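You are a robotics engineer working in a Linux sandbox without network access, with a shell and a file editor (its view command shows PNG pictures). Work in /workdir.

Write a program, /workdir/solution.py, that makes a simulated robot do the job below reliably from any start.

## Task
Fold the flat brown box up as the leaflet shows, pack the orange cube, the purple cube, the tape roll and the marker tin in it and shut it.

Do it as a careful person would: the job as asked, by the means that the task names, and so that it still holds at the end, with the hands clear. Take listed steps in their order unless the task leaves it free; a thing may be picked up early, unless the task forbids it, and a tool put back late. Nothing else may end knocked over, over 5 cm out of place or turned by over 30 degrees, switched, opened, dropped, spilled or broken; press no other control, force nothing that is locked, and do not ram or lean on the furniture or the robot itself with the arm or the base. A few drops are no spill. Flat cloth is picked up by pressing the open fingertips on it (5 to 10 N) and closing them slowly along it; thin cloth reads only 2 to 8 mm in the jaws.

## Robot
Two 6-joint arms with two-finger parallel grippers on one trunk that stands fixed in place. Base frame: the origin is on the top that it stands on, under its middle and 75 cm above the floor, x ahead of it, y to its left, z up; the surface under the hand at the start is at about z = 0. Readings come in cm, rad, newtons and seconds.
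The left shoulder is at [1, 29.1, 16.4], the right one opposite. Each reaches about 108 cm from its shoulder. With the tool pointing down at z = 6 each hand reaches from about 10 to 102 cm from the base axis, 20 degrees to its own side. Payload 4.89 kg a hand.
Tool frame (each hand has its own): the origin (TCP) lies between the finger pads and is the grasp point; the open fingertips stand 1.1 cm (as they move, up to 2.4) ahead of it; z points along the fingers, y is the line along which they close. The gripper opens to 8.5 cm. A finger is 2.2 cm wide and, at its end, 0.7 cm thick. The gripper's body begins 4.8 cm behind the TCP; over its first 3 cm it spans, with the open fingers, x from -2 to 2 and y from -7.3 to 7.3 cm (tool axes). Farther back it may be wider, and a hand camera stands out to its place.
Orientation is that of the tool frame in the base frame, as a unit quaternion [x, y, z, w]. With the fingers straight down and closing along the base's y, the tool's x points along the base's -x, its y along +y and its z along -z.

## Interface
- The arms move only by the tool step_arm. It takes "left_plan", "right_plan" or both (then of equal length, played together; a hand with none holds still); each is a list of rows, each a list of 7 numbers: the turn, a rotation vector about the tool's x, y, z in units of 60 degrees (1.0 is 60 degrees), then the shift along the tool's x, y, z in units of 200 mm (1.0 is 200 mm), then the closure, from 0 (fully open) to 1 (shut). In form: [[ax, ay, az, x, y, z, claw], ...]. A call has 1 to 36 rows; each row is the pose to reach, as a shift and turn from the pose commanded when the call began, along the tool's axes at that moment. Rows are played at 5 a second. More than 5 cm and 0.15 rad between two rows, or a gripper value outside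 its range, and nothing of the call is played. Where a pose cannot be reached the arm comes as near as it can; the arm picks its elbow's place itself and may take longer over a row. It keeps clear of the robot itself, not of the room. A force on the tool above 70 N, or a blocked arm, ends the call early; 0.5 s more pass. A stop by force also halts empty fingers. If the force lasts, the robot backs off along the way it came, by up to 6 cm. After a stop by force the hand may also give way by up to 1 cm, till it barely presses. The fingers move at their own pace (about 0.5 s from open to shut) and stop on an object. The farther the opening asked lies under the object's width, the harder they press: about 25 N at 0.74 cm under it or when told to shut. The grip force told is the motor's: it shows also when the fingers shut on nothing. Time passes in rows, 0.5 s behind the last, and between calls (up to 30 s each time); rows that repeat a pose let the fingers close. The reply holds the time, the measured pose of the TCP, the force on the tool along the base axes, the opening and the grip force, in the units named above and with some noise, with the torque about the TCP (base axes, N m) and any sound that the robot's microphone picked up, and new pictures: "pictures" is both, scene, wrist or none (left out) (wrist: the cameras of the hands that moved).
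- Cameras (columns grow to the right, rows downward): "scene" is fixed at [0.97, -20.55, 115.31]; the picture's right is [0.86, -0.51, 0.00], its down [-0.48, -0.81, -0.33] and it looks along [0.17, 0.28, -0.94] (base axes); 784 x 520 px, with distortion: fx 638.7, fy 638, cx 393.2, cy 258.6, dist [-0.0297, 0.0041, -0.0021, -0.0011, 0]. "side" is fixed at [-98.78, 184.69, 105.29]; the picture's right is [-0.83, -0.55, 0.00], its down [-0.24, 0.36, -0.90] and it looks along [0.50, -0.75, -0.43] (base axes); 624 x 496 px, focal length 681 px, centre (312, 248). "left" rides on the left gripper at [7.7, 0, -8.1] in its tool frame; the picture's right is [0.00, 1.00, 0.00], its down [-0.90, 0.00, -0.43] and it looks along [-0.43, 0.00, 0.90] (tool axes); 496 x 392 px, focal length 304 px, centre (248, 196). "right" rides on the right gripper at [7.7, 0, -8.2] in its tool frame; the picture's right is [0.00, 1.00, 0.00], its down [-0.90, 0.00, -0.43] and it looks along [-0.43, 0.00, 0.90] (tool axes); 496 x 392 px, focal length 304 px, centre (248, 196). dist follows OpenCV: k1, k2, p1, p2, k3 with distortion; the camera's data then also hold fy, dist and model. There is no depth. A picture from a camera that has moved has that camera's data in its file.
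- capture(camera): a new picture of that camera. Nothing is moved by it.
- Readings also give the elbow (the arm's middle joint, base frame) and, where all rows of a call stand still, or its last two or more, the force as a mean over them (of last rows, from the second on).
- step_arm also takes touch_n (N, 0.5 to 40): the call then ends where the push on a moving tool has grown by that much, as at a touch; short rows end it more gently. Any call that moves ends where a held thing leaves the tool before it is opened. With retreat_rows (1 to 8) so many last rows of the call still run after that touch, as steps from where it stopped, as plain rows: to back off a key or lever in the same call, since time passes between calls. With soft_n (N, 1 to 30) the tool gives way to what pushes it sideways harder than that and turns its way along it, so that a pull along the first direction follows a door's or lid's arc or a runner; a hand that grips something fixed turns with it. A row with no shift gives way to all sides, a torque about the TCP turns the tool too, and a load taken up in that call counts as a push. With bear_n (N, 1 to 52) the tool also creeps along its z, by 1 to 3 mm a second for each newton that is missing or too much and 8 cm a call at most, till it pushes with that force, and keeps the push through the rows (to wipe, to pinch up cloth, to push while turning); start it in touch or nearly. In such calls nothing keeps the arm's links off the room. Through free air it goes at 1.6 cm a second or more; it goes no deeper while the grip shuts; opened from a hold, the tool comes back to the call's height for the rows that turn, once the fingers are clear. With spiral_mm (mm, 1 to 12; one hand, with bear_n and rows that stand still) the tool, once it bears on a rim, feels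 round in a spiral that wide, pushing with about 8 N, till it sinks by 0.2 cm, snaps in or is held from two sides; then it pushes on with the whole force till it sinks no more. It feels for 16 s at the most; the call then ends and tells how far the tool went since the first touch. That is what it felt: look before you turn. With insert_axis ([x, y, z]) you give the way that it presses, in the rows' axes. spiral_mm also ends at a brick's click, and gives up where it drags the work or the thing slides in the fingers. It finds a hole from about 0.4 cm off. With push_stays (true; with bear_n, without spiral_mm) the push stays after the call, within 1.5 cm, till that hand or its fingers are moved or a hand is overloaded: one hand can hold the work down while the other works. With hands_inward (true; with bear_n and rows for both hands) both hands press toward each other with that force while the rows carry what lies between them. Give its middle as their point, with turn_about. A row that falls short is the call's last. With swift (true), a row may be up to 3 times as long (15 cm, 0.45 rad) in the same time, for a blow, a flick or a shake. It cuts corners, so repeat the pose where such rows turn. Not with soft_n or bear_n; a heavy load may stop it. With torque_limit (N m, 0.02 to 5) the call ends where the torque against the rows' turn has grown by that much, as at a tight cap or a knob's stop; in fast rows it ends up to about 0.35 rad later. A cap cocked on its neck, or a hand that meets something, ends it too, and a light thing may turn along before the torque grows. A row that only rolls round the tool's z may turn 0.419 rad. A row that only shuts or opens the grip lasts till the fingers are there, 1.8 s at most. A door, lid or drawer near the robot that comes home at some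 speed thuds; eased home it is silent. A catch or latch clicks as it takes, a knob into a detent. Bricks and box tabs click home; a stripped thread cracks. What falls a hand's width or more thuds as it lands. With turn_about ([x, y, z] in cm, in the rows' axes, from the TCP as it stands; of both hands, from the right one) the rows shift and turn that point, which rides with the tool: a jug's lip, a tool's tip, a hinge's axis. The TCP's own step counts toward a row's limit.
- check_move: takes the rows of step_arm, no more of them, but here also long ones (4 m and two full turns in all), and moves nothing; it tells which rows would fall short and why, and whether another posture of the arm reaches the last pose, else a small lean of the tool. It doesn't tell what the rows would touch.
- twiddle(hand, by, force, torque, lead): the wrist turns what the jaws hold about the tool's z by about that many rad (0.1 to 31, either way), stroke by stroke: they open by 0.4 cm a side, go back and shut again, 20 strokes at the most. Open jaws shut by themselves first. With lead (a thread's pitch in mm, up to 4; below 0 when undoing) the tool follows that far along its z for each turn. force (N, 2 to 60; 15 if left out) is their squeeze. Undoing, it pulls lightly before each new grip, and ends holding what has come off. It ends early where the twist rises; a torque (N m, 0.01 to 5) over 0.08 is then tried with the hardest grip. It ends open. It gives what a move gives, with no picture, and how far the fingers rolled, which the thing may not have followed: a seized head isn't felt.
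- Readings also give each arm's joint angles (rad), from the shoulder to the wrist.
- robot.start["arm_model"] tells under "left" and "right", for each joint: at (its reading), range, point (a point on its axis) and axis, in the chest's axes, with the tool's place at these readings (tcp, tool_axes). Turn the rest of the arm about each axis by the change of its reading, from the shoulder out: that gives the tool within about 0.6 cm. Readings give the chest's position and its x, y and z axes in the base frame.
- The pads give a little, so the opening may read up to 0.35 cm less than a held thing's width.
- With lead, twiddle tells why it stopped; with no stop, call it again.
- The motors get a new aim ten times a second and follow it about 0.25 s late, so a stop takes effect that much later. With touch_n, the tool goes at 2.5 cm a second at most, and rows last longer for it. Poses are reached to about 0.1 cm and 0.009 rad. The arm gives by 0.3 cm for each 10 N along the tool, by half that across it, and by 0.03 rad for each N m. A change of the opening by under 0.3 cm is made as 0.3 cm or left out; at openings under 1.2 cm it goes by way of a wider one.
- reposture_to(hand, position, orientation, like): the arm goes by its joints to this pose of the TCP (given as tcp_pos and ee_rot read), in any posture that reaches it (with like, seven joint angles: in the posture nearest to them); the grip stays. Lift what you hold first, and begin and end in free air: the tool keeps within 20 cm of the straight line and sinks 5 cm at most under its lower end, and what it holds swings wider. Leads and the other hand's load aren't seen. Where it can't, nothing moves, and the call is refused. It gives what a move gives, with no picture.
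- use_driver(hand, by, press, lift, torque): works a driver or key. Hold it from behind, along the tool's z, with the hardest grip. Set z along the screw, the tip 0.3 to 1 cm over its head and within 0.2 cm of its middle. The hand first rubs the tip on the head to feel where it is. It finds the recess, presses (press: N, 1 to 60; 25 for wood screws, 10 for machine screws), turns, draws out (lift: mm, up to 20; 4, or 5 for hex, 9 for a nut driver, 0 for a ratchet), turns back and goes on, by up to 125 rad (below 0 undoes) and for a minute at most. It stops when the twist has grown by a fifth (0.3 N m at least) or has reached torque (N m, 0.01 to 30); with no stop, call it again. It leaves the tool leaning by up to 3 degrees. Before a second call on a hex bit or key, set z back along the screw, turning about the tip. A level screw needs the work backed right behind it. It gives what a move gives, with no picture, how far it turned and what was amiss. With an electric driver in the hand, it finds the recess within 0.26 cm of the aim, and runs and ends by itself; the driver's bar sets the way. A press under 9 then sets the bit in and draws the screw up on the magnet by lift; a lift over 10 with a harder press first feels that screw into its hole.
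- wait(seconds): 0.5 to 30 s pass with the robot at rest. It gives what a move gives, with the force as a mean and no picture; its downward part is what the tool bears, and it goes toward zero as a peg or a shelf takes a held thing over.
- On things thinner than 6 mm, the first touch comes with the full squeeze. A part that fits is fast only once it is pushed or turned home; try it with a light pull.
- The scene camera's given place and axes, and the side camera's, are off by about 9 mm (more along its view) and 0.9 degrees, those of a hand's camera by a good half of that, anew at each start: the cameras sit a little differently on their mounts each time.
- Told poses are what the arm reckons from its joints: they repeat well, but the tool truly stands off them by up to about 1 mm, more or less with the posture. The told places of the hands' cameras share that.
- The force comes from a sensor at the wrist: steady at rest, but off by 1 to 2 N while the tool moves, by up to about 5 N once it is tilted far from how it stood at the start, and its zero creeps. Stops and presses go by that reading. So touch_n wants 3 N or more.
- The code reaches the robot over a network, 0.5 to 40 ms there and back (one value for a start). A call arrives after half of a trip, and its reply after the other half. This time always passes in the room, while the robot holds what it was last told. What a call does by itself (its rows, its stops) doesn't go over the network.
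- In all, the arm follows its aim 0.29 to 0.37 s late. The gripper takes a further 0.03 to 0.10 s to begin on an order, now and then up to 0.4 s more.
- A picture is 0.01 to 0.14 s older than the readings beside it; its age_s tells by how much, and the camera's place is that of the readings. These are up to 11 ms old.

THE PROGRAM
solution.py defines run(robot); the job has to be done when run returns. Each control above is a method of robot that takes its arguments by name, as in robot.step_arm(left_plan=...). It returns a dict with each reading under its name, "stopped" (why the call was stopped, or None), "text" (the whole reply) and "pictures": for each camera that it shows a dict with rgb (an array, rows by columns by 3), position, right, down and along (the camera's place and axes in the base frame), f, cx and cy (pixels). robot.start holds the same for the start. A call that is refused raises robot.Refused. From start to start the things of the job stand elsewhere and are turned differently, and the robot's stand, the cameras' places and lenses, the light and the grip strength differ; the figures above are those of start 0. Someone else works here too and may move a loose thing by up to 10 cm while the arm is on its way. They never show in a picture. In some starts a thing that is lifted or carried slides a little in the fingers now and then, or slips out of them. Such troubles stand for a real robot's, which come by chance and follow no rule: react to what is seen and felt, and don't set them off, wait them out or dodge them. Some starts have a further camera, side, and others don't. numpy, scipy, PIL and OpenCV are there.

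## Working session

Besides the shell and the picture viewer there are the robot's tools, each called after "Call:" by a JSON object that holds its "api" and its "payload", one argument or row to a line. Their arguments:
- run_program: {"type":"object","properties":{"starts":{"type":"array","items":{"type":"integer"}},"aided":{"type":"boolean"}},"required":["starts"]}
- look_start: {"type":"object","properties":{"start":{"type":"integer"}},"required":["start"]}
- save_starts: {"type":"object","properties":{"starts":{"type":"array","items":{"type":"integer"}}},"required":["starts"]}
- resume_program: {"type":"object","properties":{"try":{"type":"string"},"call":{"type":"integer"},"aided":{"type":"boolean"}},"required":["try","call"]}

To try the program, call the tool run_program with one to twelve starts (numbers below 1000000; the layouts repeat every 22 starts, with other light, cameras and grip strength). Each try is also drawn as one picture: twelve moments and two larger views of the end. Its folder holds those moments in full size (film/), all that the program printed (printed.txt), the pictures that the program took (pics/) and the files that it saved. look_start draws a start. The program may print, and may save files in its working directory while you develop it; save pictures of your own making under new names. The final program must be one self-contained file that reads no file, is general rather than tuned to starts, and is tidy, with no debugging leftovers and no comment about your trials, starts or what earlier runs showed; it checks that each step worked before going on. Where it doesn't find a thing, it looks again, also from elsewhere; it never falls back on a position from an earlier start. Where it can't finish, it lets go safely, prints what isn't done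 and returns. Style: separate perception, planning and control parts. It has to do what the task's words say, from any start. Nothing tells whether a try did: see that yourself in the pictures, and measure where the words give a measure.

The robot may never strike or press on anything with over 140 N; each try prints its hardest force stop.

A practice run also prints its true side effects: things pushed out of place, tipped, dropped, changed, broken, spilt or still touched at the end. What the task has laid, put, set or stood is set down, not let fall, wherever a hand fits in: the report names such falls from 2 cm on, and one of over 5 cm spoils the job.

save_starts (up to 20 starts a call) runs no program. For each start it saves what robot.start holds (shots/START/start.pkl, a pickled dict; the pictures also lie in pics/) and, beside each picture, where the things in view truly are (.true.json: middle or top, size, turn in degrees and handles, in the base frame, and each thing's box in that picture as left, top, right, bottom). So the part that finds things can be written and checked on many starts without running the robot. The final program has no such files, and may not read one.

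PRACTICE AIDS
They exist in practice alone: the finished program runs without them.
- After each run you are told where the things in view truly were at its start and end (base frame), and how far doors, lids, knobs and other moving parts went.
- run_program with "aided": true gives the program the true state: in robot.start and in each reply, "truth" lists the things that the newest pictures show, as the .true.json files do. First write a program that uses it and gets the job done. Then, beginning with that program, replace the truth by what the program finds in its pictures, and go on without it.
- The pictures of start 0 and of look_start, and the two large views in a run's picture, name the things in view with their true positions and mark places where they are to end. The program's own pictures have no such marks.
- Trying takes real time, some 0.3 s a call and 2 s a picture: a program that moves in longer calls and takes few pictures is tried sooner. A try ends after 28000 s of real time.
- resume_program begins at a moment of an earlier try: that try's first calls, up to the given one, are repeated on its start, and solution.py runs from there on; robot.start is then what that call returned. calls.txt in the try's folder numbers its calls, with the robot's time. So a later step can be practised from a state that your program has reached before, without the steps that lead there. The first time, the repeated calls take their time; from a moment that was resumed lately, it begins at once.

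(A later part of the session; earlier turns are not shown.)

```bash
cd /workdir && sed -n 1,355p src/10_geometry.py
```

```text
# ======================================================================================
# Geometry
# ======================================================================================
X, Y, Z = np.eye(3)
HANDS = ("left", "right")


class Failed(Exception):
    """A step of the job did not work."""


class FellShort(Failed):
    """The robot did not take a hand all the way to a pose."""


def other(hand):
    return HANDS[hand == "left"]


def unit(v):
    v = np.asarray(v, float)
    return v / np.linalg.norm(v, axis=-1, keepdims=True)


def wrap(deg, period=360.0):
    return (deg + period / 2) % period - period / 2


def heading(deg):
    return np.array([np.cos(np.radians(deg)), np.sin(np.radians(deg)), 0.0])


def turn(axis, deg):
    """Rotation matrix about a unit axis."""
    k = np.array([[0, -axis[2], axis[1]], [axis[2], 0, -axis[0]], [-axis[1], axis[0], 0]], float)
    a = np.radians(deg)
    return np.eye(3) + np.sin(a) * k + (1 - np.cos(a)) * k @ k


def pose(p=(0, 0, 0), R=np.eye(3)):
    T = np.eye(4)
    T[:3, :3], T[:3, 3] = R, p
    return T


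def planar(x, y, yaw):
    return pose((x, y, 0), turn(Z, yaw))


def yaw_of(T):
    return np.degrees(np.arctan2(T[1, 0], T[0, 0]))


def hinge(point, axis, deg):
    R = turn(axis, deg)
    return pose(point - R @ point, R)


def apply(T, points):
    return np.asarray(points, float) @ T[:3, :3].T + T[:3, 3]


def apply_all(Ts, points):
    """The points under each of several transforms."""
    return points @ np.swapaxes(Ts[..., :3, :3], -1, -2) + Ts[..., None, :3, 3]


def shifted(T, by):
    T = np.array(T)
    T[..., :3, 3] += by
    return T


def blend(A, B, share):
    """The pose that lies this share of the way from A to B."""
    spin = Rotation.from_matrix(A[:3, :3].T @ B[:3, :3]).as_rotvec()
    return pose(A[:3, 3] + share * (B - A)[:3, 3], A[:3, :3] @ Rotation.from_rotvec(share * spin).as_matrix())


def gap(A, B):
    """Distance (cm) and angle (rad) between two poses."""
    cos = (np.trace(A[:3, :3].T @ B[:3, :3]) - 1) / 2
    return np.linalg.norm((A - B)[:3, 3]), np.arccos(np.clip(cos, -1, 1))


def upright(facing, lean=0.0, toward=0.0):
    """Fingers down, the hand camera on the side `facing`, the wrist leaning to the side `toward`."""
    return turn(heading(toward + 90), lean) @ turn(Z, facing) @ np.diag([1.0, -1.0, -1.0])


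# ======================================================================================
# Models: the arms
# ======================================================================================
MIRROR = {"left": -1.0, "right": 1.0}
SHOULDER = {"left": np.array([6.0, 42.0, 16.4]), "right": np.array([6.0, -42.0, 16.4])}
UPPER_ARM, FOREARM, WRIST_LINK, TOOL_LENGTH = 42.5, 39.2, 10.0, 24.2
SHOULDER_OUT, ELBOW_IN, WRIST_OUT = 13.8, 13.1, 12.7
JOINT_LOW = np.array([-2.9, -1.6, 0.3, -1.1, 0.35, -3.03])
JOINT_HIGH = np.array([2.9, 1.9, 2.76, 4.7, 2.8, 3.03])
FULL_OPENING = 8.5


def opening(claw):
    return FULL_OPENING * (1 - claw)


def claw_for(width):
    return float(np.clip(1 - width / FULL_OPENING, 0, 1))


def tip_ahead(claw):
    """How far the fingertips stand ahead of the TCP."""
    return np.interp(claw, [0, 0.25, 0.5, 0.75, 1], [1.1, 1.7, 2.12, 2.33, 2.36])


def at_tip(point, R, claw=1.0, finger=0):
    """The TCP pose that puts the end of one finger (+1, -1), or the middle of both (0), at a point."""
    offset = [0, finger * (opening(claw) / 2 + 0.35), tip_ahead(claw)]
    return pose(np.asarray(point, float) - R @ offset, R)


def joints_for(hand, poses):
    """Joint angles for TCP poses (elbow up, wrist not flipped); NaN where there are none."""
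    s, side_step = MIRROR[hand], SHOULDER_OUT - ELBOW_IN + WRIST_OUT
    x, t = poses[..., :3, 0], poses[..., :3, 2]
    r = poses[..., :3, 3] - TOOL_LENGTH * t - SHOULDER[hand]
    dot = lambda a, b: (a * b).sum(-1)
    with np.errstate(invalid="ignore"):
        phi = np.arctan2(r[..., 1], r[..., 0]) - s * np.arcsin(side_step / np.hypot(r[..., 0], r[..., 1]))
        phi = (phi + np.pi) % (2 * np.pi) - np.pi
        u = np.stack([np.cos(phi), np.sin(phi), 0 * phi], -1)
        psi = np.arctan2(-dot(t, u), -t[..., 2])
        d = u * np.cos(psi)[..., None] - Z * np.sin(psi)[..., None]
        out, up = dot(r, u) - WRIST_LINK * np.cos(psi), r[..., 2] + WRIST_LINK * np.sin(psi)
        elbow = np.arccos((out ** 2 + up ** 2 - UPPER_ARM ** 2 - FOREARM ** 2) / (2 * UPPER_ARM * FOREARM))
        lift = np.arctan2(out, up) - np.arctan2(FOREARM * np.sin(elbow), UPPER_ARM + FOREARM * np.cos(elbow))
        bend = np.arccos(s * (t[..., 1] * u[..., 0] - t[..., 0] * u[..., 1]))
        roll = s * np.arctan2(dot(np.cross(-d, x), t), dot(-d, x))
    return np.stack([s * phi, lift, elbow, lift + elbow - psi, bend, roll], -1)


def arm_frame(hand, q):
    """The vectors that the arm's links run along: shoulder point, up, the joints' common axis, upper
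    arm, forearm, wrist link, and the tool's x, y and z."""
    s = MIRROR[hand]
    sin, cos = (lambda a: np.sin(a)[..., None]), (lambda a: np.cos(a)[..., None])
    phi, fore, psi = s * q[..., 0], q[..., 1] + q[..., 2], q[..., 1] + q[..., 2] - q[..., 3]
    u, a = X * cos(phi) + Y * sin(phi), s * (Y * cos(phi) - X * sin(phi))
    d = u * cos(psi) - Z * sin(psi)
    t = a * cos(q[..., 4]) - (u * sin(psi) + Z * cos(psi)) * sin(q[..., 4])
    x = -d * cos(q[..., 5]) - s * np.cross(t, d) * sin(q[..., 5])
    return np.stack([SHOULDER[hand] + 0 * u, Z + 0 * u, a, u * sin(q[..., 1]) + Z * cos(q[..., 1]),
                     u * sin(fore) + Z * cos(fore), d, x, np.cross(t, x), t], -2)


TCP_MIX = np.array([1, 0, SHOULDER_OUT - ELBOW_IN + WRIST_OUT, UPPER_ARM, FOREARM, WRIST_LINK, 0, 0, TOOL_LENGTH])


def tcp_for(hand, q):
    frame = arm_frame(hand, q)
    T = np.zeros(q.shape[:-1] + (4, 4))
    T[..., :3, :3], T[..., :3, 3], T[..., 3, 3] = np.swapaxes(frame[..., 6:, :], -1, -2), TCP_MIX @ frame, 1
    return T


@lru_cache(None)
def ball_model(claw):
    """The arm as balls: their middles as mixes of arm_frame's vectors, their radii and their parts."""
    inner, wrist = SHOULDER_OUT - ELBOW_IN, TCP_MIX[2]
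    balls = [("base", 7.0, 1, z, 0, 0, 0, 0, 0, 0, 0) for z in (-11, -5, 1)]
    balls += [("shoulder", 6.0, 1, 0, a, 0, 0, 0, 0, 0, 0) for a in (7, 11.5, 15.8)]
    balls += [("upper", 5.0, 1, 0, SHOULDER_OUT, h, 0, 0, 0, 0, 0) for h in np.linspace(6, 38, 8)]
    balls += [("elbow", 5.7, 1, 0, a, UPPER_ARM, 0, 0, 0, 0, 0) for a in (2.5, 8.5, 14.5)]
    balls += [("fore", 4.0, 1, 0, inner, UPPER_ARM, h, 0, 0, 0, 0) for h in np.linspace(5, 35, 8)]
    balls += [("wrist", 4.1, 1, 0, inner + a, UPPER_ARM, FOREARM, 0, 0, 0, 0) for a in (-2, 2, 6, 10)]
    balls += [("wrist", 4.1, 1, 0, wrist, UPPER_ARM, FOREARM, d, 0, 0, 0) for d in (-1, 3, 7, 11)]
    balls += [("wrist", 4.1, 1, 0, wrist, UPPER_ARM, FOREARM, WRIST_LINK, 0, 0, t) for t in (-2, 4)]
    half, tip, knuckle = opening(claw) / 2, tip_ahead(claw), 6.0 - claw
    hand = [("hand", 3.9, 0, 0, z) for z in (-16.5, -13.3, -10.3)]
    hand += [("hand", 1.9, 8.2, 0, -9.2), ("hand", 1.0, 5.5, 0, -10.5), ("hand", 1.9, -3.7, 0, -9.2),
             ("hand", 2.0, 0, 0, -6.6)]
    for s in (1, -1):
        hand += [("hand", 1.8, 0, s * knuckle, -6.6), ("hand", 2.0, 0, s * 2.8, -6.6),
                 ("hand", 1.6, 0, s * (half + 1.8 + knuckle) / 2, (tip - 11.8) / 2),
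                 ("link", 1.6, 0, s * (half + 1.6), tip - 5.2),
                 ("pad", 1.1, 0, s * (half + 0.5), tip - 2.9), ("pad", 1.0, 0, s * (half + 0.4), tip - 1.0)]
    balls += [(part, r, *TCP_MIX[:6], x, y, TOOL_LENGTH + z) for part, r, x, y, z in hand]
    return np.array([b[2:] for b in balls], float), np.array([b[1] for b in balls]), np.array([b[0] for b in balls])


RADII, PARTS = ball_model(0.0)[1:]
HEAVY = np.isin(PARTS, ("base", "shoulder", "upper"))
GRIPPER = np.isin(PARTS, ("hand", "link", "pad"))
GUARD = RADII + 2.0 * HEAVY + 0.5 * np.isin(PARTS, ("upper", "wrist"))  # what the robot keeps from its own links
BULK = RADII + 2.7 * HEAVY  # what other things have to keep from them


def balls_of(hand, q, claw):
    return ball_model(round(float(claw), 2))[0] @ arm_frame(hand, q)


def gripper_balls(poses, claw):
    return apply_all(poses, ball_model(round(float(claw), 2))[0][GRIPPER, 6:] - TOOL_LENGTH * Z)


def ball_gaps(A, ra, B, rb):
    """The least gap between two sets of balls; leading axes broadcast."""
    A, B = A.astype(np.float32), B.astype(np.float32)
    gaps = A @ np.swapaxes(-2 * B, -1, -2)
    gaps += (A * A).sum(-1)[..., :, None]
    gaps += (B * B).sum(-1)[..., None, :] + 0.01
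    np.sqrt(gaps, out=gaps)
    gaps -= (ra[:, None] + rb).astype(np.float32)
    return gaps.min((-1, -2))


POST = [((-0.5, 0, 0), (-0.5, 0, 1), 5.4), ((-9, 0, 9), (2.5, 0, 9), 3.0), ((0, 0, 10), (-24, 0, 100), 2.6)]
FEET = {hand: SHOULDER[hand] + np.outer([-11, -5, 1], Z) for hand in HANDS}
TABLE_REAR = -5.0  # the table reaches at least as far back as the post's foot


def footprints(foot_radius):
    """The post's foot, its bracket and the arms' feet, as rods."""
    return [POST[0], ((-9, 0, 0.5), (2.5, 0, 0.5), 3.0)] + [(foot[0] - 9 * Z, foot[2], foot_radius) for foot in FEET.values()]


def rod_distance(points, rods):
    """Distance to the nearest of some round rods (two ends and a radius each)."""
    distances = []
    for a, b, radius in rods:
        offset, axis = points - np.array(a), np.subtract(b, a)
        offset = offset - np.clip(offset @ axis / (axis @ axis), 0, 1)[..., None] * axis
        distances.append(np.sqrt(np.einsum("...i,...i", offset, offset)) - radius)
    return np.min(distances, axis=0)


# ======================================================================================
# Models: the box, in its own frame (x to its right, y toward the lid, z up from the table)
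# ======================================================================================
CARD = 0.3


def mirrored(half):
    return list(half) + [(-x, y) for x, y in reversed(half)]


def box_panels():
    """Each panel's parent, a point on its crease, the crease's axis and its outline when flat."""
    panels = {
        "floor": (None, (0, 0), X, mirrored([(9.4, -9.9), (9.4, 9.9)])),
        "front": ("floor", (0, -9.9), -X, mirrored([(9.4, -14.9), (9.4, -9.9)])),
        "rim": ("front", (0, -14.9), -X, mirrored([(9.05, -15.55), (9.05, -14.9)])),
        "inner": ("rim", (0, -15.55), -X, mirrored([(8.8, -20.35), (9.05, -15.55)])),
        "back": ("floor", (0, 9.9), X, mirrored([(9.25, 9.9), (9.25, 15.0)])),
        "lid": ("back", (0, 15.0), X, mirrored([(8.85, 15.0), (8.85, 33.7)])),
        "flap": ("lid", (0, 33.7), X, mirrored([(8.4, 33.7), (7.35, 37.75)])),
    }
    for s, name in ((1, "right"), (-1, "left")):
        flip = lambda points, sy=1: [(s * x, sy * y) for x, y in points]
        ear = [(9.65, 9.55), (14.25, 9.55), (14.25, 13.6), (13.3, 15.4), (9.65, 15.4)]
        wing = [(8.85, 15.3), (10.05, 15.8), (11.05, 16.8), (12.05, 18.3), (12.9, 20.0), (12.9, 31.1), (8.85, 32.8)]
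        panels[name + " side"] = ("floor", (9.4 * s, 0), -s * Y, flip([(9.4, -9.7), (14.4, -9.7), (14.4, 9.7), (9.4, 9.7)]))
        panels[name + " front ear"] = (name + " side", (0, -9.55), -X, flip(ear, -1))
        panels[name + " back ear"] = (name + " side", (0, 9.55), X, flip(ear))
        panels[name + " wing"] = ("lid", (8.85 * s, 0), -s * Y, flip(wing))
    return {name: Panel(parent, np.array([*point, CARD / 2]), axis, np.array(outline))
            for name, (parent, point, axis, outline) in panels.items()}


Panel = namedtuple("Panel", "parent point axis outline")
PANELS = box_panels()
SIDES, EARS, WINGS = ([name for name in PANELS if name.endswith(kind)] for kind in ("side", "ear", "wing"))


def panel_frame(name, angles):
    """The transform from the flat blank to where this panel is with the creases at these angles."""
    panel = PANELS[name]
    if panel.parent is None:
        return np.eye(4)
    return panel_frame(panel.parent, angles) @ hinge(panel.point, panel.axis, angles.get(name, 0.0))


def raised_blocks(angles):
    """The panels that are off the table, as blocks: (pose of the middle, half sizes)."""
    blocks = {}
    for name, panel in PANELS.items():
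        low, high, frame = panel.outline.min(0), panel.outline.max(0), panel_frame(name, angles)
        if not np.allclose(frame, np.eye(4), atol=0.1):
            blocks[name] = frame @ pose([*(low + high) / 2, CARD / 2]), np.array([*(high - low) / 2, CARD / 2])
    return blocks


def edge_points(outline, spacing, z):
    """Points along a closed outline."""
    corners = np.column_stack([outline, np.full(len(outline), z)])
    return np.concatenate([np.linspace(a, b, int(np.linalg.norm(b - a) / spacing) + 1, endpoint=False)
                           for a, b in zip(corners, np.roll(corners, -1, 0))])


def box_points(angles):
    return np.concatenate([apply(panel_frame(name, angles), edge_points(panel.outline, 1.2, CARD / 2))
                           for name, panel in PANELS.items()])


def block_distance(points, block):
    T, half = block
    over = np.abs((points - T[..., None, :3, 3]) @ T[..., :3, :3]) - half
    outside = np.maximum(over, 0)
    return np.sqrt(np.einsum("...i,...i", outside, outside)) + np.minimum(over.max(-1), 0)


def blocks_distance(points, blocks):
    distance = np.full(points.shape[:-1], 99.0)
    for block in blocks:
        distance = np.minimum(distance, block_distance(points, block))
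    return distance


# The leaflet's stand, in its own frame: x from the middle of its foot away from the reader.
LEAFLET_WIDTH, LEAFLET_DEPTH, LEAFLET_HEIGHT = 42.0, 19.3, 26.5
LEAFLET_UP, LEAFLET_FACE = turn(Y, 30) @ Z, turn(Y, 30) @ -X
LEAFLET_SOLID = np.concatenate([edge_points(np.array([(x0, -22.5), (x0, 22.5), (x1, 22.5), (x1, -22.5)]), 4.0, z)
                                for z, x0, x1 in ((0, -1.0, 20.3), (27.5, 14.5, 20.3))])
TRAY_SIZE, TRAY_RIM = np.array([21.0, 24.0]), 1.3
GOODS_LEVEL = 0.35  # the height of the tray's floor and of the box's

# A good's frame has its origin under its middle. `period` is the turn after which it looks the same.
Good = namedtuple("Good", "width height radius period")
GOODS = {"orange cube": Good(3.4, 3.4, 2.3, 90), "purple cube": Good(3.4, 3.4, 2.3, 90),
         "tape roll": Good(5.0, 1.9, 2.6, 30), "marker tin": Good(4.9, 2.9, 2.5, 30)}


def leaflet_distance(points, leaflet):
    local = (points - leaflet[:3, 3]) @ leaflet[:3, :3]
    section = np.maximum.reduce([local @ LEAFLET_FACE, -local[..., 0], local[..., 0] - LEAFLET_DEPTH,
                                 local[..., 2] - LEAFLET_HEIGHT])
    beside = np.abs(local[..., 1]) - LEAFLET_WIDTH / 2
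    return np.hypot(np.maximum(section, 0), np.maximum(beside, 0)) + np.minimum(np.maximum(section, beside), 0)


def tray_distance(points, tray):
    """Distance to the tray's rim."""
    local = np.abs((points - tray[:3, 3]) @ tray[:3, :3])
    aside = np.abs((local[..., :2] - TRAY_SIZE / 2 + 0.3).max(-1)) - 0.3
    return np.hypot(np.maximum(aside, 0), np.maximum(local[..., 2] - TRAY_RIM, 0))


def goods_distance(points, goods):
    """Distance to the nearest of some goods, given as their poses by name."""
    distance = np.full(points.shape[:-1], 99.0)
    for name, T in goods.items():
        offset = points - T[:3, 3]
        aside, above = np.hypot(offset[..., 0], offset[..., 1]) - GOODS[name].radius, offset[..., 2] - GOODS[name].height
        distance = np.minimum(distance, np.where(above > 0, np.hypot(np.maximum(aside, 0), above), aside))
    return distance
```

```bash
cd /workdir && cat dev/feas3.py; grep -n -E "^wing|T wing|T held|plan (left|right) wing|find_box.*call|plan flap" runs/093_start39/debug.txt | tail -24 | cut -c1-200; cat dev/t_lid.py
```

```text
import sys; sys.path.insert(0,'/workdir/dev')
from pp import *
import json,glob,time,io,contextlib
np.set_printoptions(precision=2,suppress=True,linewidth=200)
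def short(n): return n.replace('right ','R').replace('left ','L').replace('front ear','FE').replace('back ear','BE')
def truth(st):
    sc=Scene()
    for f in sorted(glob.glob(f'/workdir/shots/{st}/pics/*.true.json')):
        t=json.load(open(f))
        for t in (t if isinstance(t,list) else t['things']):
            n=t['name']
            if n=='flat brown box': sc.box=planar(*t['centre'][:2],t['yaw'])
            elif n=='flat box leaflet': sc.leaflet=planar(*t['centre'][:2],t['yaw']+90)@pose([-LEAFLET_DEPTH/2,0,0])
            elif n in GOODS: sc.goods[n]=shifted(planar(*t['centre'][:2],t['yaw']),.4*Z)
            elif n=='goods tray': sc.tray=planar(*t['centre'][:2],t['yaw'])
    if st==8: sc.goods['tape roll']=shifted(planar(4.4,-26.4,16),.4*Z)
    if sc.tray is None: sc.tray=planar(*np.mean([T[:2,3] for T in sc.goods.values()],0),yaw_of(sc.goods['tape roll']))
    B=sc.box[1,3]<0; dx=5*(sc.box[1,3]>0 and st not in (8,15)); dy=45*(not B)
    blocks=((planar(48.1+dx,10.1+dy,0),np.array([5.5,5.5,8])),(planar(28.3+dx,43.3+dy,-4),np.array([13,10,3.])),(planar(43.6+dx,-83.6+dy,142),np.array([5.5,8,9.])),(planar(77+dx,-39.8+dy,0),np.array([16,20,9.])))
    sc.clutter=Clutter(blocks_distance(GROUND,blocks)<0,9.0)
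    return sc
def load(st):
    if st<100: return truth(st)
    rng=np.random.default_rng(st); B=st%4==3; pool=[3,7,11,17] if B else [k for k in range(20) if k not in (3,7,11,17)]
    while True:
        sc,a,b=(truth(int(k)) for k in rng.choice(pool,3)); j=lambda s:planar(*rng.normal(0,[s,s,3*s]))
        sc.box=sc.box@j(1.5); sc.leaflet=a.leaflet@j(1.5); J=b.tray@j(1.5)@np.linalg.inv(b.tray); sc.tray=J@b.tray; sc.goods={n:J@T for n,T in b.goods.items()}
        rim=apply(sc.tray,ring(TRAY_SIZE/2,.5,40,True)); lf=apply(sc.leaflet,LEAFLET_SOLID)
        if sc.furniture_distance(apply(sc.box,box_points(sc.angles))).min()>2 and leaflet_distance(rim,sc.leaflet).min()>2 and sc.clutter.distance(rim).min()>0 and sc.clutter.distance(lf).min()>0 and rod_distance(rim,footprints(8)).min()>-1 and sc.box[0,3]>7 and lf[:,0].min()>27: return sc
class FakeArms:
    reply={'time_s':0}
class Dry(Bench):
    moves=0
    def note(s,tag): s.moves+=1; s.out.append(f'{tag}({s.scene.box[0,3]:.0f},{s.scene.box[1,3]:.0f},{yaw_of(s.scene.box):.0f})')
    def slide(s,way):
        hand,keys,count,claw=plan_slide(s.scene,way)
        if hand is None: raise Failed('no slide')
        s.scene.box=way[count-1]; s.note('>' if count==len(way) else '>part')
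    def tow(s,way,*a): s.scene.box=way[-1]; s.note('tow')
    def inspect(s,*a): pass
def dry(st,LATE=None):
    sc=load(st); A=sc.angles; D=Dry(FakeArms,sc,None); D.out=[]; t0=time.time()
    def go(f,*a):
        with contextlib.redirect_stdout(io.StringIO()): p=D.make_room(f,*a)
        D.out.append(f'{short(p.stroke.name)[:6]}:{p.hand[0]}{p.room:.1f}'+('!!' if p.room<.8 else '')); return p
    try:
        if LATE: A.update(dict.fromkeys(SIDES+EARS,84),front=90,inner=90,rim=90,flap=62); sc.box=planar(*LATE)
        while (t:=[n for n in ('right side','left side') if A[n]<70]): A[go(lambda:[flap_stroke(n,A) for n in t]).stroke.name]=84
        while (t:=[n for n in PANELS if 'ear' in n and A[n]<70]): A[go(lambda:[ear_stroke(n,A) for n in t]).stroke.name]=84
        if not LATE:
          go(lambda:[flap_stroke('inner',A)]); A.update(front=47,inner=23)
          go(lambda:[roll_stroke('roll',A)]); A.update(front=90,inner=90,rim=90)
          go(lambda:[flap_stroke('flap',A)]); A['flap']=62
        for _ in range(3):
            if not (t:=[n for n in WINGS if A[n]<70]): break
            p=go(lambda:[lid_stroke(n,A) for n in t]); D.out[-1]='LID-'+D.out[-1]; A.update(HELD); H=(p.hand,p.work[-1])
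            try:
                while (t:=[n for n in WINGS if A[n]<70]): A[go(lambda:[wing_stroke(n,A,*H) for n in t],H).stroke.name]=86
            except Failed: D.out.append('REGRIP')
            A.update(LET_GO)
        while sc.goods:
            n=next(n for n in GOODS if n in sc.goods); p=go(lambda:[pack_stroke(sc,n)]); del sc.goods[n]; sc.packed[n]=pose([*apply(p.work[1],[0,0,1.5])[:2],CARD])
        go(lambda:[shut_stroke('shut',A)])
    except Failed as e: D.out.append('FAILED '+str(e))
    print(st,D.moves,f'{time.time()-t0:.0f}s',' '.join(D.out),flush=True)
if __name__=='__main__':
    for st in map(int,sys.argv[1:]): dry(st)
40:     = find_box True call 74 log 20 ([20.9, -12.9], -5)
55:     = find_box True call 96 log 23 ([21.0, -13.1], -5)
65:     = find_box True call 111 log 26 ([21.0, -13.0], -5)
75:     = find_box True call 127 log 29 ([20.8, -12.9], -5)
82:     = find_box True call 137 log 31 ([12.2, -15.2], 100)
92:     = find_box True call 153 log 34 ([12.2, -15.1], 100)
99:     = find_box True call 163 log 36 ([20.1, -8.8], -15)
109:     = find_box True call 178 log 39 ([19.9, -8.8], -15)
116:     = find_box True call 189 log 41 ([13.1, -12.0], 50)
132:     = find_box True call 219 log 44 ([13.0, -12.1], 50)
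151:     = find_box True call 259 log 48 ([13.4, -11.9], 50)
158:     = find_box True call 269 log 50 ([12.0, -15.9], -20)
160:plan flap left 3.0 3.0 off 0 z [ 0.  0. -1.] t 663
172:     = find_box True call 290 log 53 ([11.9, -15.8], -20)
181:     = find_box True call 302 log 55 ([15.0, -7.0], -30)
183:plan right wing left 2.3 2.0 off 0 z [ 0.  -0.2 -1. ] t 742
198:      T held err=(-0.1, 0.0, 0, 0) lid=29.4
199:wing right wing 2.2 1.6 t 816
203:      T wing LBE=85.4 RBE=85.4 Rwing=145.6 back=42.1 err=(0.1, -0.3, 0, 0) lid=34.1
205:wing left wing 1.8 0.9 t 860
209:      T wing Lwing=145.9 Rwing=85.3 back=40.1 err=(-0.3, -0.2, 0, 0) lid=35.7
212:     = find_box True call 371 log 64 ([21.2, -21.8], -10)
252:     = find_box True call 438 log 79 ([21.1, -6.9], 15)
271:     = find_box True call 461 log 88 ([21.1, -6.9], 15)
def go(job):
    job.inspect({'back':25,'lid':30}); job.fold_lid(); job.close(); say('done')
```

```bash
cd /workdir && for s in 23 26 27 32 36 41; do echo "== $s"; grep -E "T wing|T held" runs/093_start$s/debug.txt | cut -c1-150; awk '/plan shut/{c++} c==1' runs/093_start$s/debug.txt | grep -E "push|shut|RETRY|T find" | cut -c1-150; done
```

```text
== 23
      T held err=(-0.2, 0.0, 0, 0) lid=29.1
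      T wing LBE=85.6 Rwing=143.1 back=43.5 err=(0.2, -0.1, 0, 0) lid=31.7
      T wing Lwing=144.5 Rwing=83.1 back=40.0 err=(-0.3, -1.4, 0, 0) lid=40.2
plan shut left 1.5 1.3 off -2 z [-0.  -0.2 -1. ] t 1036
   push [-1.9 14.1  5.4] F [0.4 0.8 0.5] w 0.0 call 473
      T push back=53.3 err=(-0.1, 0.1, 0, 0) lid=44.7
   push [-2.  11.6  7.9] F [1.  1.5 0.2] w 0.0 call 475
      T push LBE=88.2 RBE=88.2 back=68.9 err=(-0.1, 0.1, 0, 0) lid=40.7
   push [-1.9  8.1  8.4] F [0.2 8.9 4. ] w 0.0 call 477
      T push back=84.8 err=(-0.1, 0.5, 0, 0) lid=46.1
RETRY the lid is caught
      T find_box LBE=86.0 RBE=85.5 err=(0.1, -0.0, 0, 0)
== 26
      T held err=(0.0, -0.0, 0, 0) flap=172.0 lid=29.2
      T wing LBE=85.7 RBE=85.7 Rwing=143.4 back=42.6 err=(0.3, -0.1, 0, 0) lid=32.5
      T wing Lwing=144.6 Rwing=83.3 back=39.0 err=(-0.2, -1.0, 0, 0) lid=40.3
plan shut left 1.2 0.6 off -2 z [ 0.2 -0.2 -0.9] t 1106
   push [-1.9 14.1  5.4] F [-0.1 -0.1  1.3] w 0.0 call 473
      T push RBE=87.3 back=53.6 err=(-0.2, 0.0, 0, 0) lid=43.3
   push [-1.6 11.7  7.9] F [-0.5 -0.   1.1] w 0.0 call 475
      T push LBE=88.1 back=69.2 err=(-0.2, 0.2, 0, 0) lid=38.8
   push [-1.5  8.   8.5] F [-0.1  6.   2.8] w 0.0 call 477
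      T push RBE=89.3 back=84.8 err=(-0.2, 0.4, 0, 0) lid=45.9
RETRY the lid is caught
      T find_box err=(-0.0, -0.0, 0, 0)
== 27
      T held err=(0.1, -0.3, 0, 0) flap=172.0 lid=25.8
      T wing LBE=85.7 RBE=85.8 Rwing=143.0 back=43.9 err=(0.4, -0.3, 0, 0) lid=31.5
      T wing Lwing=145.0 Rwing=83.0 back=40.0 err=(0.3, -0.6, 2, 0) lid=37.1
plan shut left 1.4 1.2 off 2 z [-0.  -0.2 -1. ] t 1043
   push [ 2.  14.   5.4] F [0.6 0.9 1.1] w 0.0 call 436
      T push back=53.9 err=(-0.0, -0.0, 0, 0) lid=45.1
   push [ 2.  11.6  7.9] F [0.3 1.9 0.7] w 0.0 call 438
      T push LBE=88.1 RBE=88.2 back=69.9 err=(-0.0, 0.2, 1, 0) lid=39.7
   push [1.9 8.  8.4] F [0.4 8.8 3.5] w 0.0 call 440
      T push Rwing=80.4 back=85.2 err=(-0.0, 0.5, 1, 0) lid=45.8
RETRY the lid is caught
      T find_box Rwing=77.8 err=(0.1, -0.2, 0, 0)
  move to [27. 15.] 85.0 for shut 1.5
      T find_box RBE=85.4 err=(0.0, -0.2, 0, 0)
== 32
      T held err=(0.0, -0.4, 0, 0) lid=26.9
      T wing LBE=85.9 RBE=86.4 Rwing=143.1 back=45.9 err=(0.3, -0.4, 0, 0) lid=29.8
      T wing Lwing=144.6 Rwing=83.0 back=41.5 err=(-0.4, -1.6, -1, 0) lid=39.6
plan shut left 1.5 1.3 off -2 z [-0.  -0.2 -1. ] t 1059
   push [-1.9 14.1  5.4] F [-0.7 -0.2 -0.3] w 0.0 call 463
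      T push back=53.3 err=(-0.0, 0.1, 0, 0) lid=44.6
   push [-1.9 11.6  7.9] F [-1.   0.9 -1.1] w 0.0 call 465
      T push LBE=88.0 RBE=88.4 back=69.4 err=(-0.0, 0.1, 0, 0) lid=40.4
   push [-1.9  8.1  8.5] F [-0.2  6.9  3.5] w 0.0 call 467
      T push back=85.3 err=(-0.1, 0.4, 0, 0) lid=45.5
RETRY the lid is caught
      T find_box LBE=85.5 err=(-0.0, 0.0, 0, 0)
== 36
      T held err=(0.2, -0.4, 1, 0) flap=172.0 lid=27.1
      T wing LBE=85.9 RBE=85.9 Rwing=142.0 back=44.5 err=(0.6, -0.4, 0, 0) lid=31.0
      T wing Lwing=144.9 Rwing=82.2 back=40.0 err=(-0.1, -1.6, 0, 0) lid=40.6
plan shut left 1.5 1.3 off -2 z [-0.  -0.2 -1. ] t 1122
   push [-2.1 14.   5.5] F [0.8 0.9 1. ] w 0.0 call 478
      T push back=53.6 err=(0.1, 0.1, 0, 0) lid=44.6
   push [-2.  11.6  7.9] F [1.6 1.1 0.2] w 0.0 call 480
      T push LBE=88.2 RBE=88.2 back=69.5 err=(0.1, 0.1, 0, 0) lid=40.4
   push [-2.1  8.   8.5] F [1.5 7.2 2.6] w 0.0 call 482
      T push back=85.7 err=(0.1, 0.4, 0, 0) lid=45.3
RETRY the lid is caught
      T find_box err=(-0.0, -0.1, 0, 0)
== 41
      T held err=(0.2, -0.3, 0, 0) lid=26.3
      T wing LBE=86.0 RBE=86.0 Rwing=144.5 back=46.3 err=(0.4, -0.3, 0, 0) lid=29.0
      T wing Lwing=144.0 Rwing=84.3 back=41.4 err=(-0.3, -1.6, 0, 0) lid=39.4
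plan shut left 1.5 1.3 off -2 z [-0.  -0.2 -1. ] t 1027
   push [-1.9 14.   5.5] F [-1.1 -0.2  0.5] w 0.0 call 447
      T push back=53.2 err=(-0.1, 0.2, 0, 0) lid=44.6
   push [-2.  11.6  8. ] F [-0.7  0.5 -0.6] w 0.0 call 449
      T push LBE=88.1 RBE=88.5 back=69.5 err=(-0.1, 0.2, 0, 0) lid=40.5
   push [-2.   8.   8.5] F [-0.2  8.   3.1] w 0.0 call 451
      T push back=84.6 err=(-0.0, 0.5, 0, 0) lid=46.1
RETRY the lid is caught
      T find_box err=(-0.3, 0.2, 0, 0)
```

```bash
cd /workdir && cat src/30_motion.py; cat src/55_eyes.py; cat dev/ed.py
```

```text
# ======================================================================================
# Planning: free space
# ======================================================================================
@dataclass
class Scene:
    """What is known of the things on the table."""
    box: np.ndarray = None
    angles: dict = field(default_factory=lambda: dict.fromkeys(PANELS, 0.0))
    leaflet: np.ndarray = None
    tray: np.ndarray = None
    clutter: Clutter = Clutter(GROUND[..., 0] > 32, 27.0)  # until the table has been seen
    goods: dict = field(default_factory=dict)  # poses of those outside the box
    packed: dict = field(default_factory=dict)  # poses of those inside, in the box's frame

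    def forget(self, name):
        self.goods.pop(name, None)
        self.packed.pop(name, None)

    def furniture_distance(self, points):
        """Distance to all things but the box."""
        distance = np.minimum(self.clutter.distance(points), goods_distance(points, self.goods))
        if self.tray is not None:
            distance = np.minimum(distance, tray_distance(points, self.tray))
        return distance if self.leaflet is None else np.minimum(distance, leaflet_distance(points, self.leaflet))

    def box_distance(self, points):
        """Distance to the raised panels of the box."""
        blocks = raised_blocks(self.angles).values() if self.box is not None else ()
        return blocks_distance(points, [(self.box @ T, half) for T, half in blocks])


def own_clearance(hand, q, balls):
    """How far an arm is from its joints' ends (1 cm for 0.015 rad), from itself, the other's foot and the post."""
    far, fore = GRIPPER | (PARTS == "wrist"), PARTS == "fore"
    room = np.minimum.reduce([
        np.minimum(q - JOINT_LOW, JOINT_HIGH - q).min(-1) / 0.015,
        ball_gaps(balls[..., far, :], RADII[far], balls[..., HEAVY, :], GUARD[HEAVY] + 0.8),
        ball_gaps(balls[..., GRIPPER, :], RADII[GRIPPER], balls[..., fore, :], RADII[fore] + 0.5),
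        ball_gaps(balls[..., 6:, :], GUARD[6:], FEET[other(hand)], GUARD[:3]),
        (rod_distance(balls[..., 6:, :], POST) - RADII[6:]).min(-1) - 0.5])
    return np.nan_to_num(room, nan=-99.0)


def clearance(scene, hand, q, claw, neighbour=None):
    """The least room around an arm at joint angles q. `neighbour` holds the other arm's balls."""
    balls = balls_of(hand, q, claw)
    moving = balls[..., 3:, :]
    room = np.minimum(np.minimum(scene.box_distance(moving), moving[..., 2] - CARD) - BULK[3:],
                      scene.furniture_distance(moving) - RADII[3:]).min(-1)
    room = np.minimum(room, own_clearance(hand, q, balls))
    if neighbour is not None:
        room = np.minimum(room, ball_gaps(balls, GUARD, neighbour, GUARD))
    return np.nan_to_num(room, nan=-99.0)


def joint_line(a, b, step=0.04):
    return np.linspace(a, b, int(np.abs(b - a).max() / step) + 2)


def find_route(room_at, start, goal, margin, tries=400):
    """Joint-space corners of a free way from start to goal (two trees that grow toward each other).
    The way keeps `margin` of room, less only near ends that have less. Returns None if there is none."""
    rng = np.random.default_rng(0)
    ends = np.array([start, goal])
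    end_room = np.minimum(room_at(ends) - 0.25, margin)

    def free_part(a, b):
        line = joint_line(a, b)
        from_ends = np.linalg.norm(line[:, None] - ends, axis=-1)
        needed = np.minimum((end_room + 2.5 * from_ends).min(1), margin)
        blocked = np.flatnonzero(room_at(line) < needed)
        return (line, True) if len(blocked) == 0 else (line[:blocked[0]], False)

    if free_part(start, goal)[1]:
        return [start, goal]
    trees = [[[start]], [[goal]]]
    for k in range(tries):
        target = start + rng.uniform() * (goal - start) + rng.normal(0, 0.25 + 0.5 * k / tries, 6) * [1, 1, 1, 1, 0.6, 2]
        joined = []
        for tree in trees:
            branch = min(tree, key=lambda way: np.linalg.norm(way[-1] - target))
            line, whole = free_part(branch[-1], target)
            if len(line) > 2:
                tree.append(branch + [line[-1] if whole else line[-2]])
                target = tree[-1][-1]
            joined.append(tree[-1] if len(line) > 2 and (whole or not joined) else None)
        if all(way is not None for way in joined):
            way = joined[0] + joined[1][-2::-1]
            way = way if way[0] is start else way[::-1]
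            for _ in range(30):
                dense = np.concatenate([joint_line(a, b, 0.15)[:-1] for a, b in zip(way, way[1:])] + [[goal]])
                i, j = np.sort(rng.integers(len(dense), size=2))
                if j > i + 1 and free_part(dense[i], dense[j])[1]:
                    way = [*dense[:i + 1], *dense[j:]]
            return way
        trees.reverse()
    return None


# ======================================================================================
# Perception: keeping the scene up to date
# ======================================================================================
CARRIED = np.concatenate([ring(3.0, z, 8) for z in (-1.0, 3.0)])
TRAY_SOLID = np.concatenate([ring(TRAY_SIZE / 2, z, 24, True) for z in (0, 3.8)])


class Eyes:
    """Takes pictures with the hands' cameras and enters what they show into the scene."""

    def __init__(self, robot, arms, scene):
        self.robot, self.arms, self.scene = robot, arms, scene
        self.mounts, self.neutral = dict.fromkeys(HANDS, np.eye(4)), dict.fromkeys(HANDS)

    def look(self, hand):
        picture = self.robot.capture(camera=hand)["pictures"][hand]
        sight = Sight(hand, picture, self.mounts[hand], [self.arms.balls(each) for each in HANDS], self.neutral[hand])
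        sight.hidden |= sight.shadow([apply(self.arms.pose(each), CARRIED) for each in HANDS if self.arms.carrying[each]])
        self.neutral[hand] = sight.neutral
        return sight

    def find_furniture(self, sights):
        """Finds the leaflet, the flat blank, the tray and the clutter; returns whether all were found.
        The blank's known outline also shows how the cameras truly sit on their mounts."""
        scene = self.scene
        leaflet = find_pattern(sights, "leaflet", planar(44, 0, 0), (27, 48, 60), (1.5, 1.5, 5))
        outlines = [card_outline(sight, leaflet) for sight in sights]
        fit = max((fit_box(outlines, box, scene.angles, {}, loose_mounts=True)
                   for box in box_candidates(outlines, scene.angles, planar(25, 0, 0), (26, 50, 180), 4)), key=lambda fit: fit.overlap)
        print('   survey fit', round(fit.agreement, 2), round(fit.overlap, 2), fit.length)
        if leaflet is None or fit.agreement < 0.85 or fit.length < 200:
            return False
        self.mounts = {hand: self.mounts[hand] @ fit.mounts[hand] for hand in HANDS}
        for sight in sights:
            sight.pose = sight.pose @ fit.mounts[sight.hand]
        scene.box, scene.leaflet = fit.box, find_pattern(sights, "leaflet", leaflet, (2, 2, 5), (1, 1, 2.5))
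        scene.tray = find_pattern(sights, "tray", planar(28, 0, 0), (30, 85, 90), (2, 2, 9))
        if scene.leaflet is None or scene.tray is None:
            return False
        scene.clutter = find_clutter(sights, [apply(leaflet, LEAFLET_SOLID), apply(scene.tray, TRAY_SOLID)]
                                     + [apply(scene.box, slab) for slab in SLABS.values()])
        return True

    def find_box(self, sights, outcomes, spans):
        """Finds where the box lies, within `spans` of where it was, and which outcome, a set of crease angles, it
        shows. The lid, and creases that are far from that outcome, are entered as they are seen.
        Returns whether the box was found."""
        scene, outlines = self.scene, [card_outline(sight, self.scene.leaflet) for sight in sights]
        watched = {name: 25.0 for outcome in outcomes for name in outcome if name != "rim"}
        shapes = [{**scene.angles, **outcome} for outcome in outcomes or [{}]]
        sound = lambda fit: fit.agreement > 0.75 and fit.overlap > 0.8 and fit.length > 35

        def best_fit(boxes):
            fits = [(fit_box(outlines, box, angles, {**slack(angles), **watched}), angles) for box in boxes for angles in shapes]
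            return max(fits, key=lambda both: both[0].overlap - 0.0005 * departure(both[0].angles, both[1]))

        fit, angles = best_fit([scene.box])
        if not sound(fit) or fit.agreement < 0.85:
            fit, angles = best_fit([scene.box, *box_candidates(outlines, shapes[0], scene.box, spans, 3)])
        print('   fit', round(fit.agreement, 2), round(fit.overlap, 2), fit.length, {n: round(fit.angles[n]) for n in watched})
        if sound(fit):
            as_seen = [name for name in watched if name in ("back", "lid") or abs(fit.angles[name] - angles[name]) > 11]
            scene.angles.update(angles, **{name: fit.angles[name] for name in as_seen})
            scene.box = fit_box(outlines, fit.box, scene.angles, slack(scene.angles)).box
        return sound(fit)

    def confirm_box(self, hands):
        """Refines the box's place from close by; returns False if it is not where it was thought to be."""
        scene = self.scene
        outlines = [card_outline(self.look(hand), scene.leaflet) for hand in hands]
        fit = fit_box(outlines, scene.box, scene.angles, slack(scene.angles), sway=0.2)
        distance, angle = gap(scene.box, fit.box)
        print('   confirm', round(fit.agreement, 2), round(fit.overlap, 2), fit.length, round(distance, 2), round(np.degrees(angle), 1))
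        if fit.length < 12:
            return fit.overlap > 0.6
        if fit.agreement < 0.6 or distance + 15 * angle > 1.5:
            return False
        scene.box = fit.box
        return True

    def find_good(self, sights, name, near, span):
        """Looks for a good within `span` of a pose; returns whether it is there."""
        scene, turns = self.scene, 45 * (GOODS[name].period == 90)
        near, found = shifted(near, (GOODS_LEVEL - near[2, 3]) * Z), None
        for look in (look for look in PATTERNS if look.startswith(name) and found is None):
            found = find_pattern(sights, look, near, (span, span, turns), (0.6, 0.6, 10))
        if found is not None:
            scene.forget(name)
            inside = np.linalg.inv(scene.box) @ found
            if np.abs(inside[:2, 3]).max() < 9:
                scene.packed[name] = inside
            else:
                scene.goods[name], scene.clutter = found, scene.clutter.cleared(found[:3, 3], GOODS[name].width / 2 + 2.2)
        return found is not None


def slack(angles):
    """How far the creases that bear a raised panel may be off their reckoned angles."""
    return {name: 4.0 for name, panel in PANELS.items() if name != "rim" and (angles[name] or "ear" in name and angles[panel.parent])}


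def departure(angles, expected):
    return max(abs(angles[name] - expected[name]) for name in PANELS)


def edit(p,pairs):
    p='/workdir/'+p; s=open(p).read()
    for a,b in pairs:
        assert s.count(a)==1,(a,s.count(a))
        s=s.replace(a,b)
    open(p,'w').write(s)
def between(p,a,b,new):
    p='/workdir/'+p; s=open(p).read(); assert s.count(a)==1,(a,s.count(a)); i=s.index(a); j=s.index(b,i+1) if b else len(s)
    open(p,'w').write(s[:i]+new+s[j:])
```

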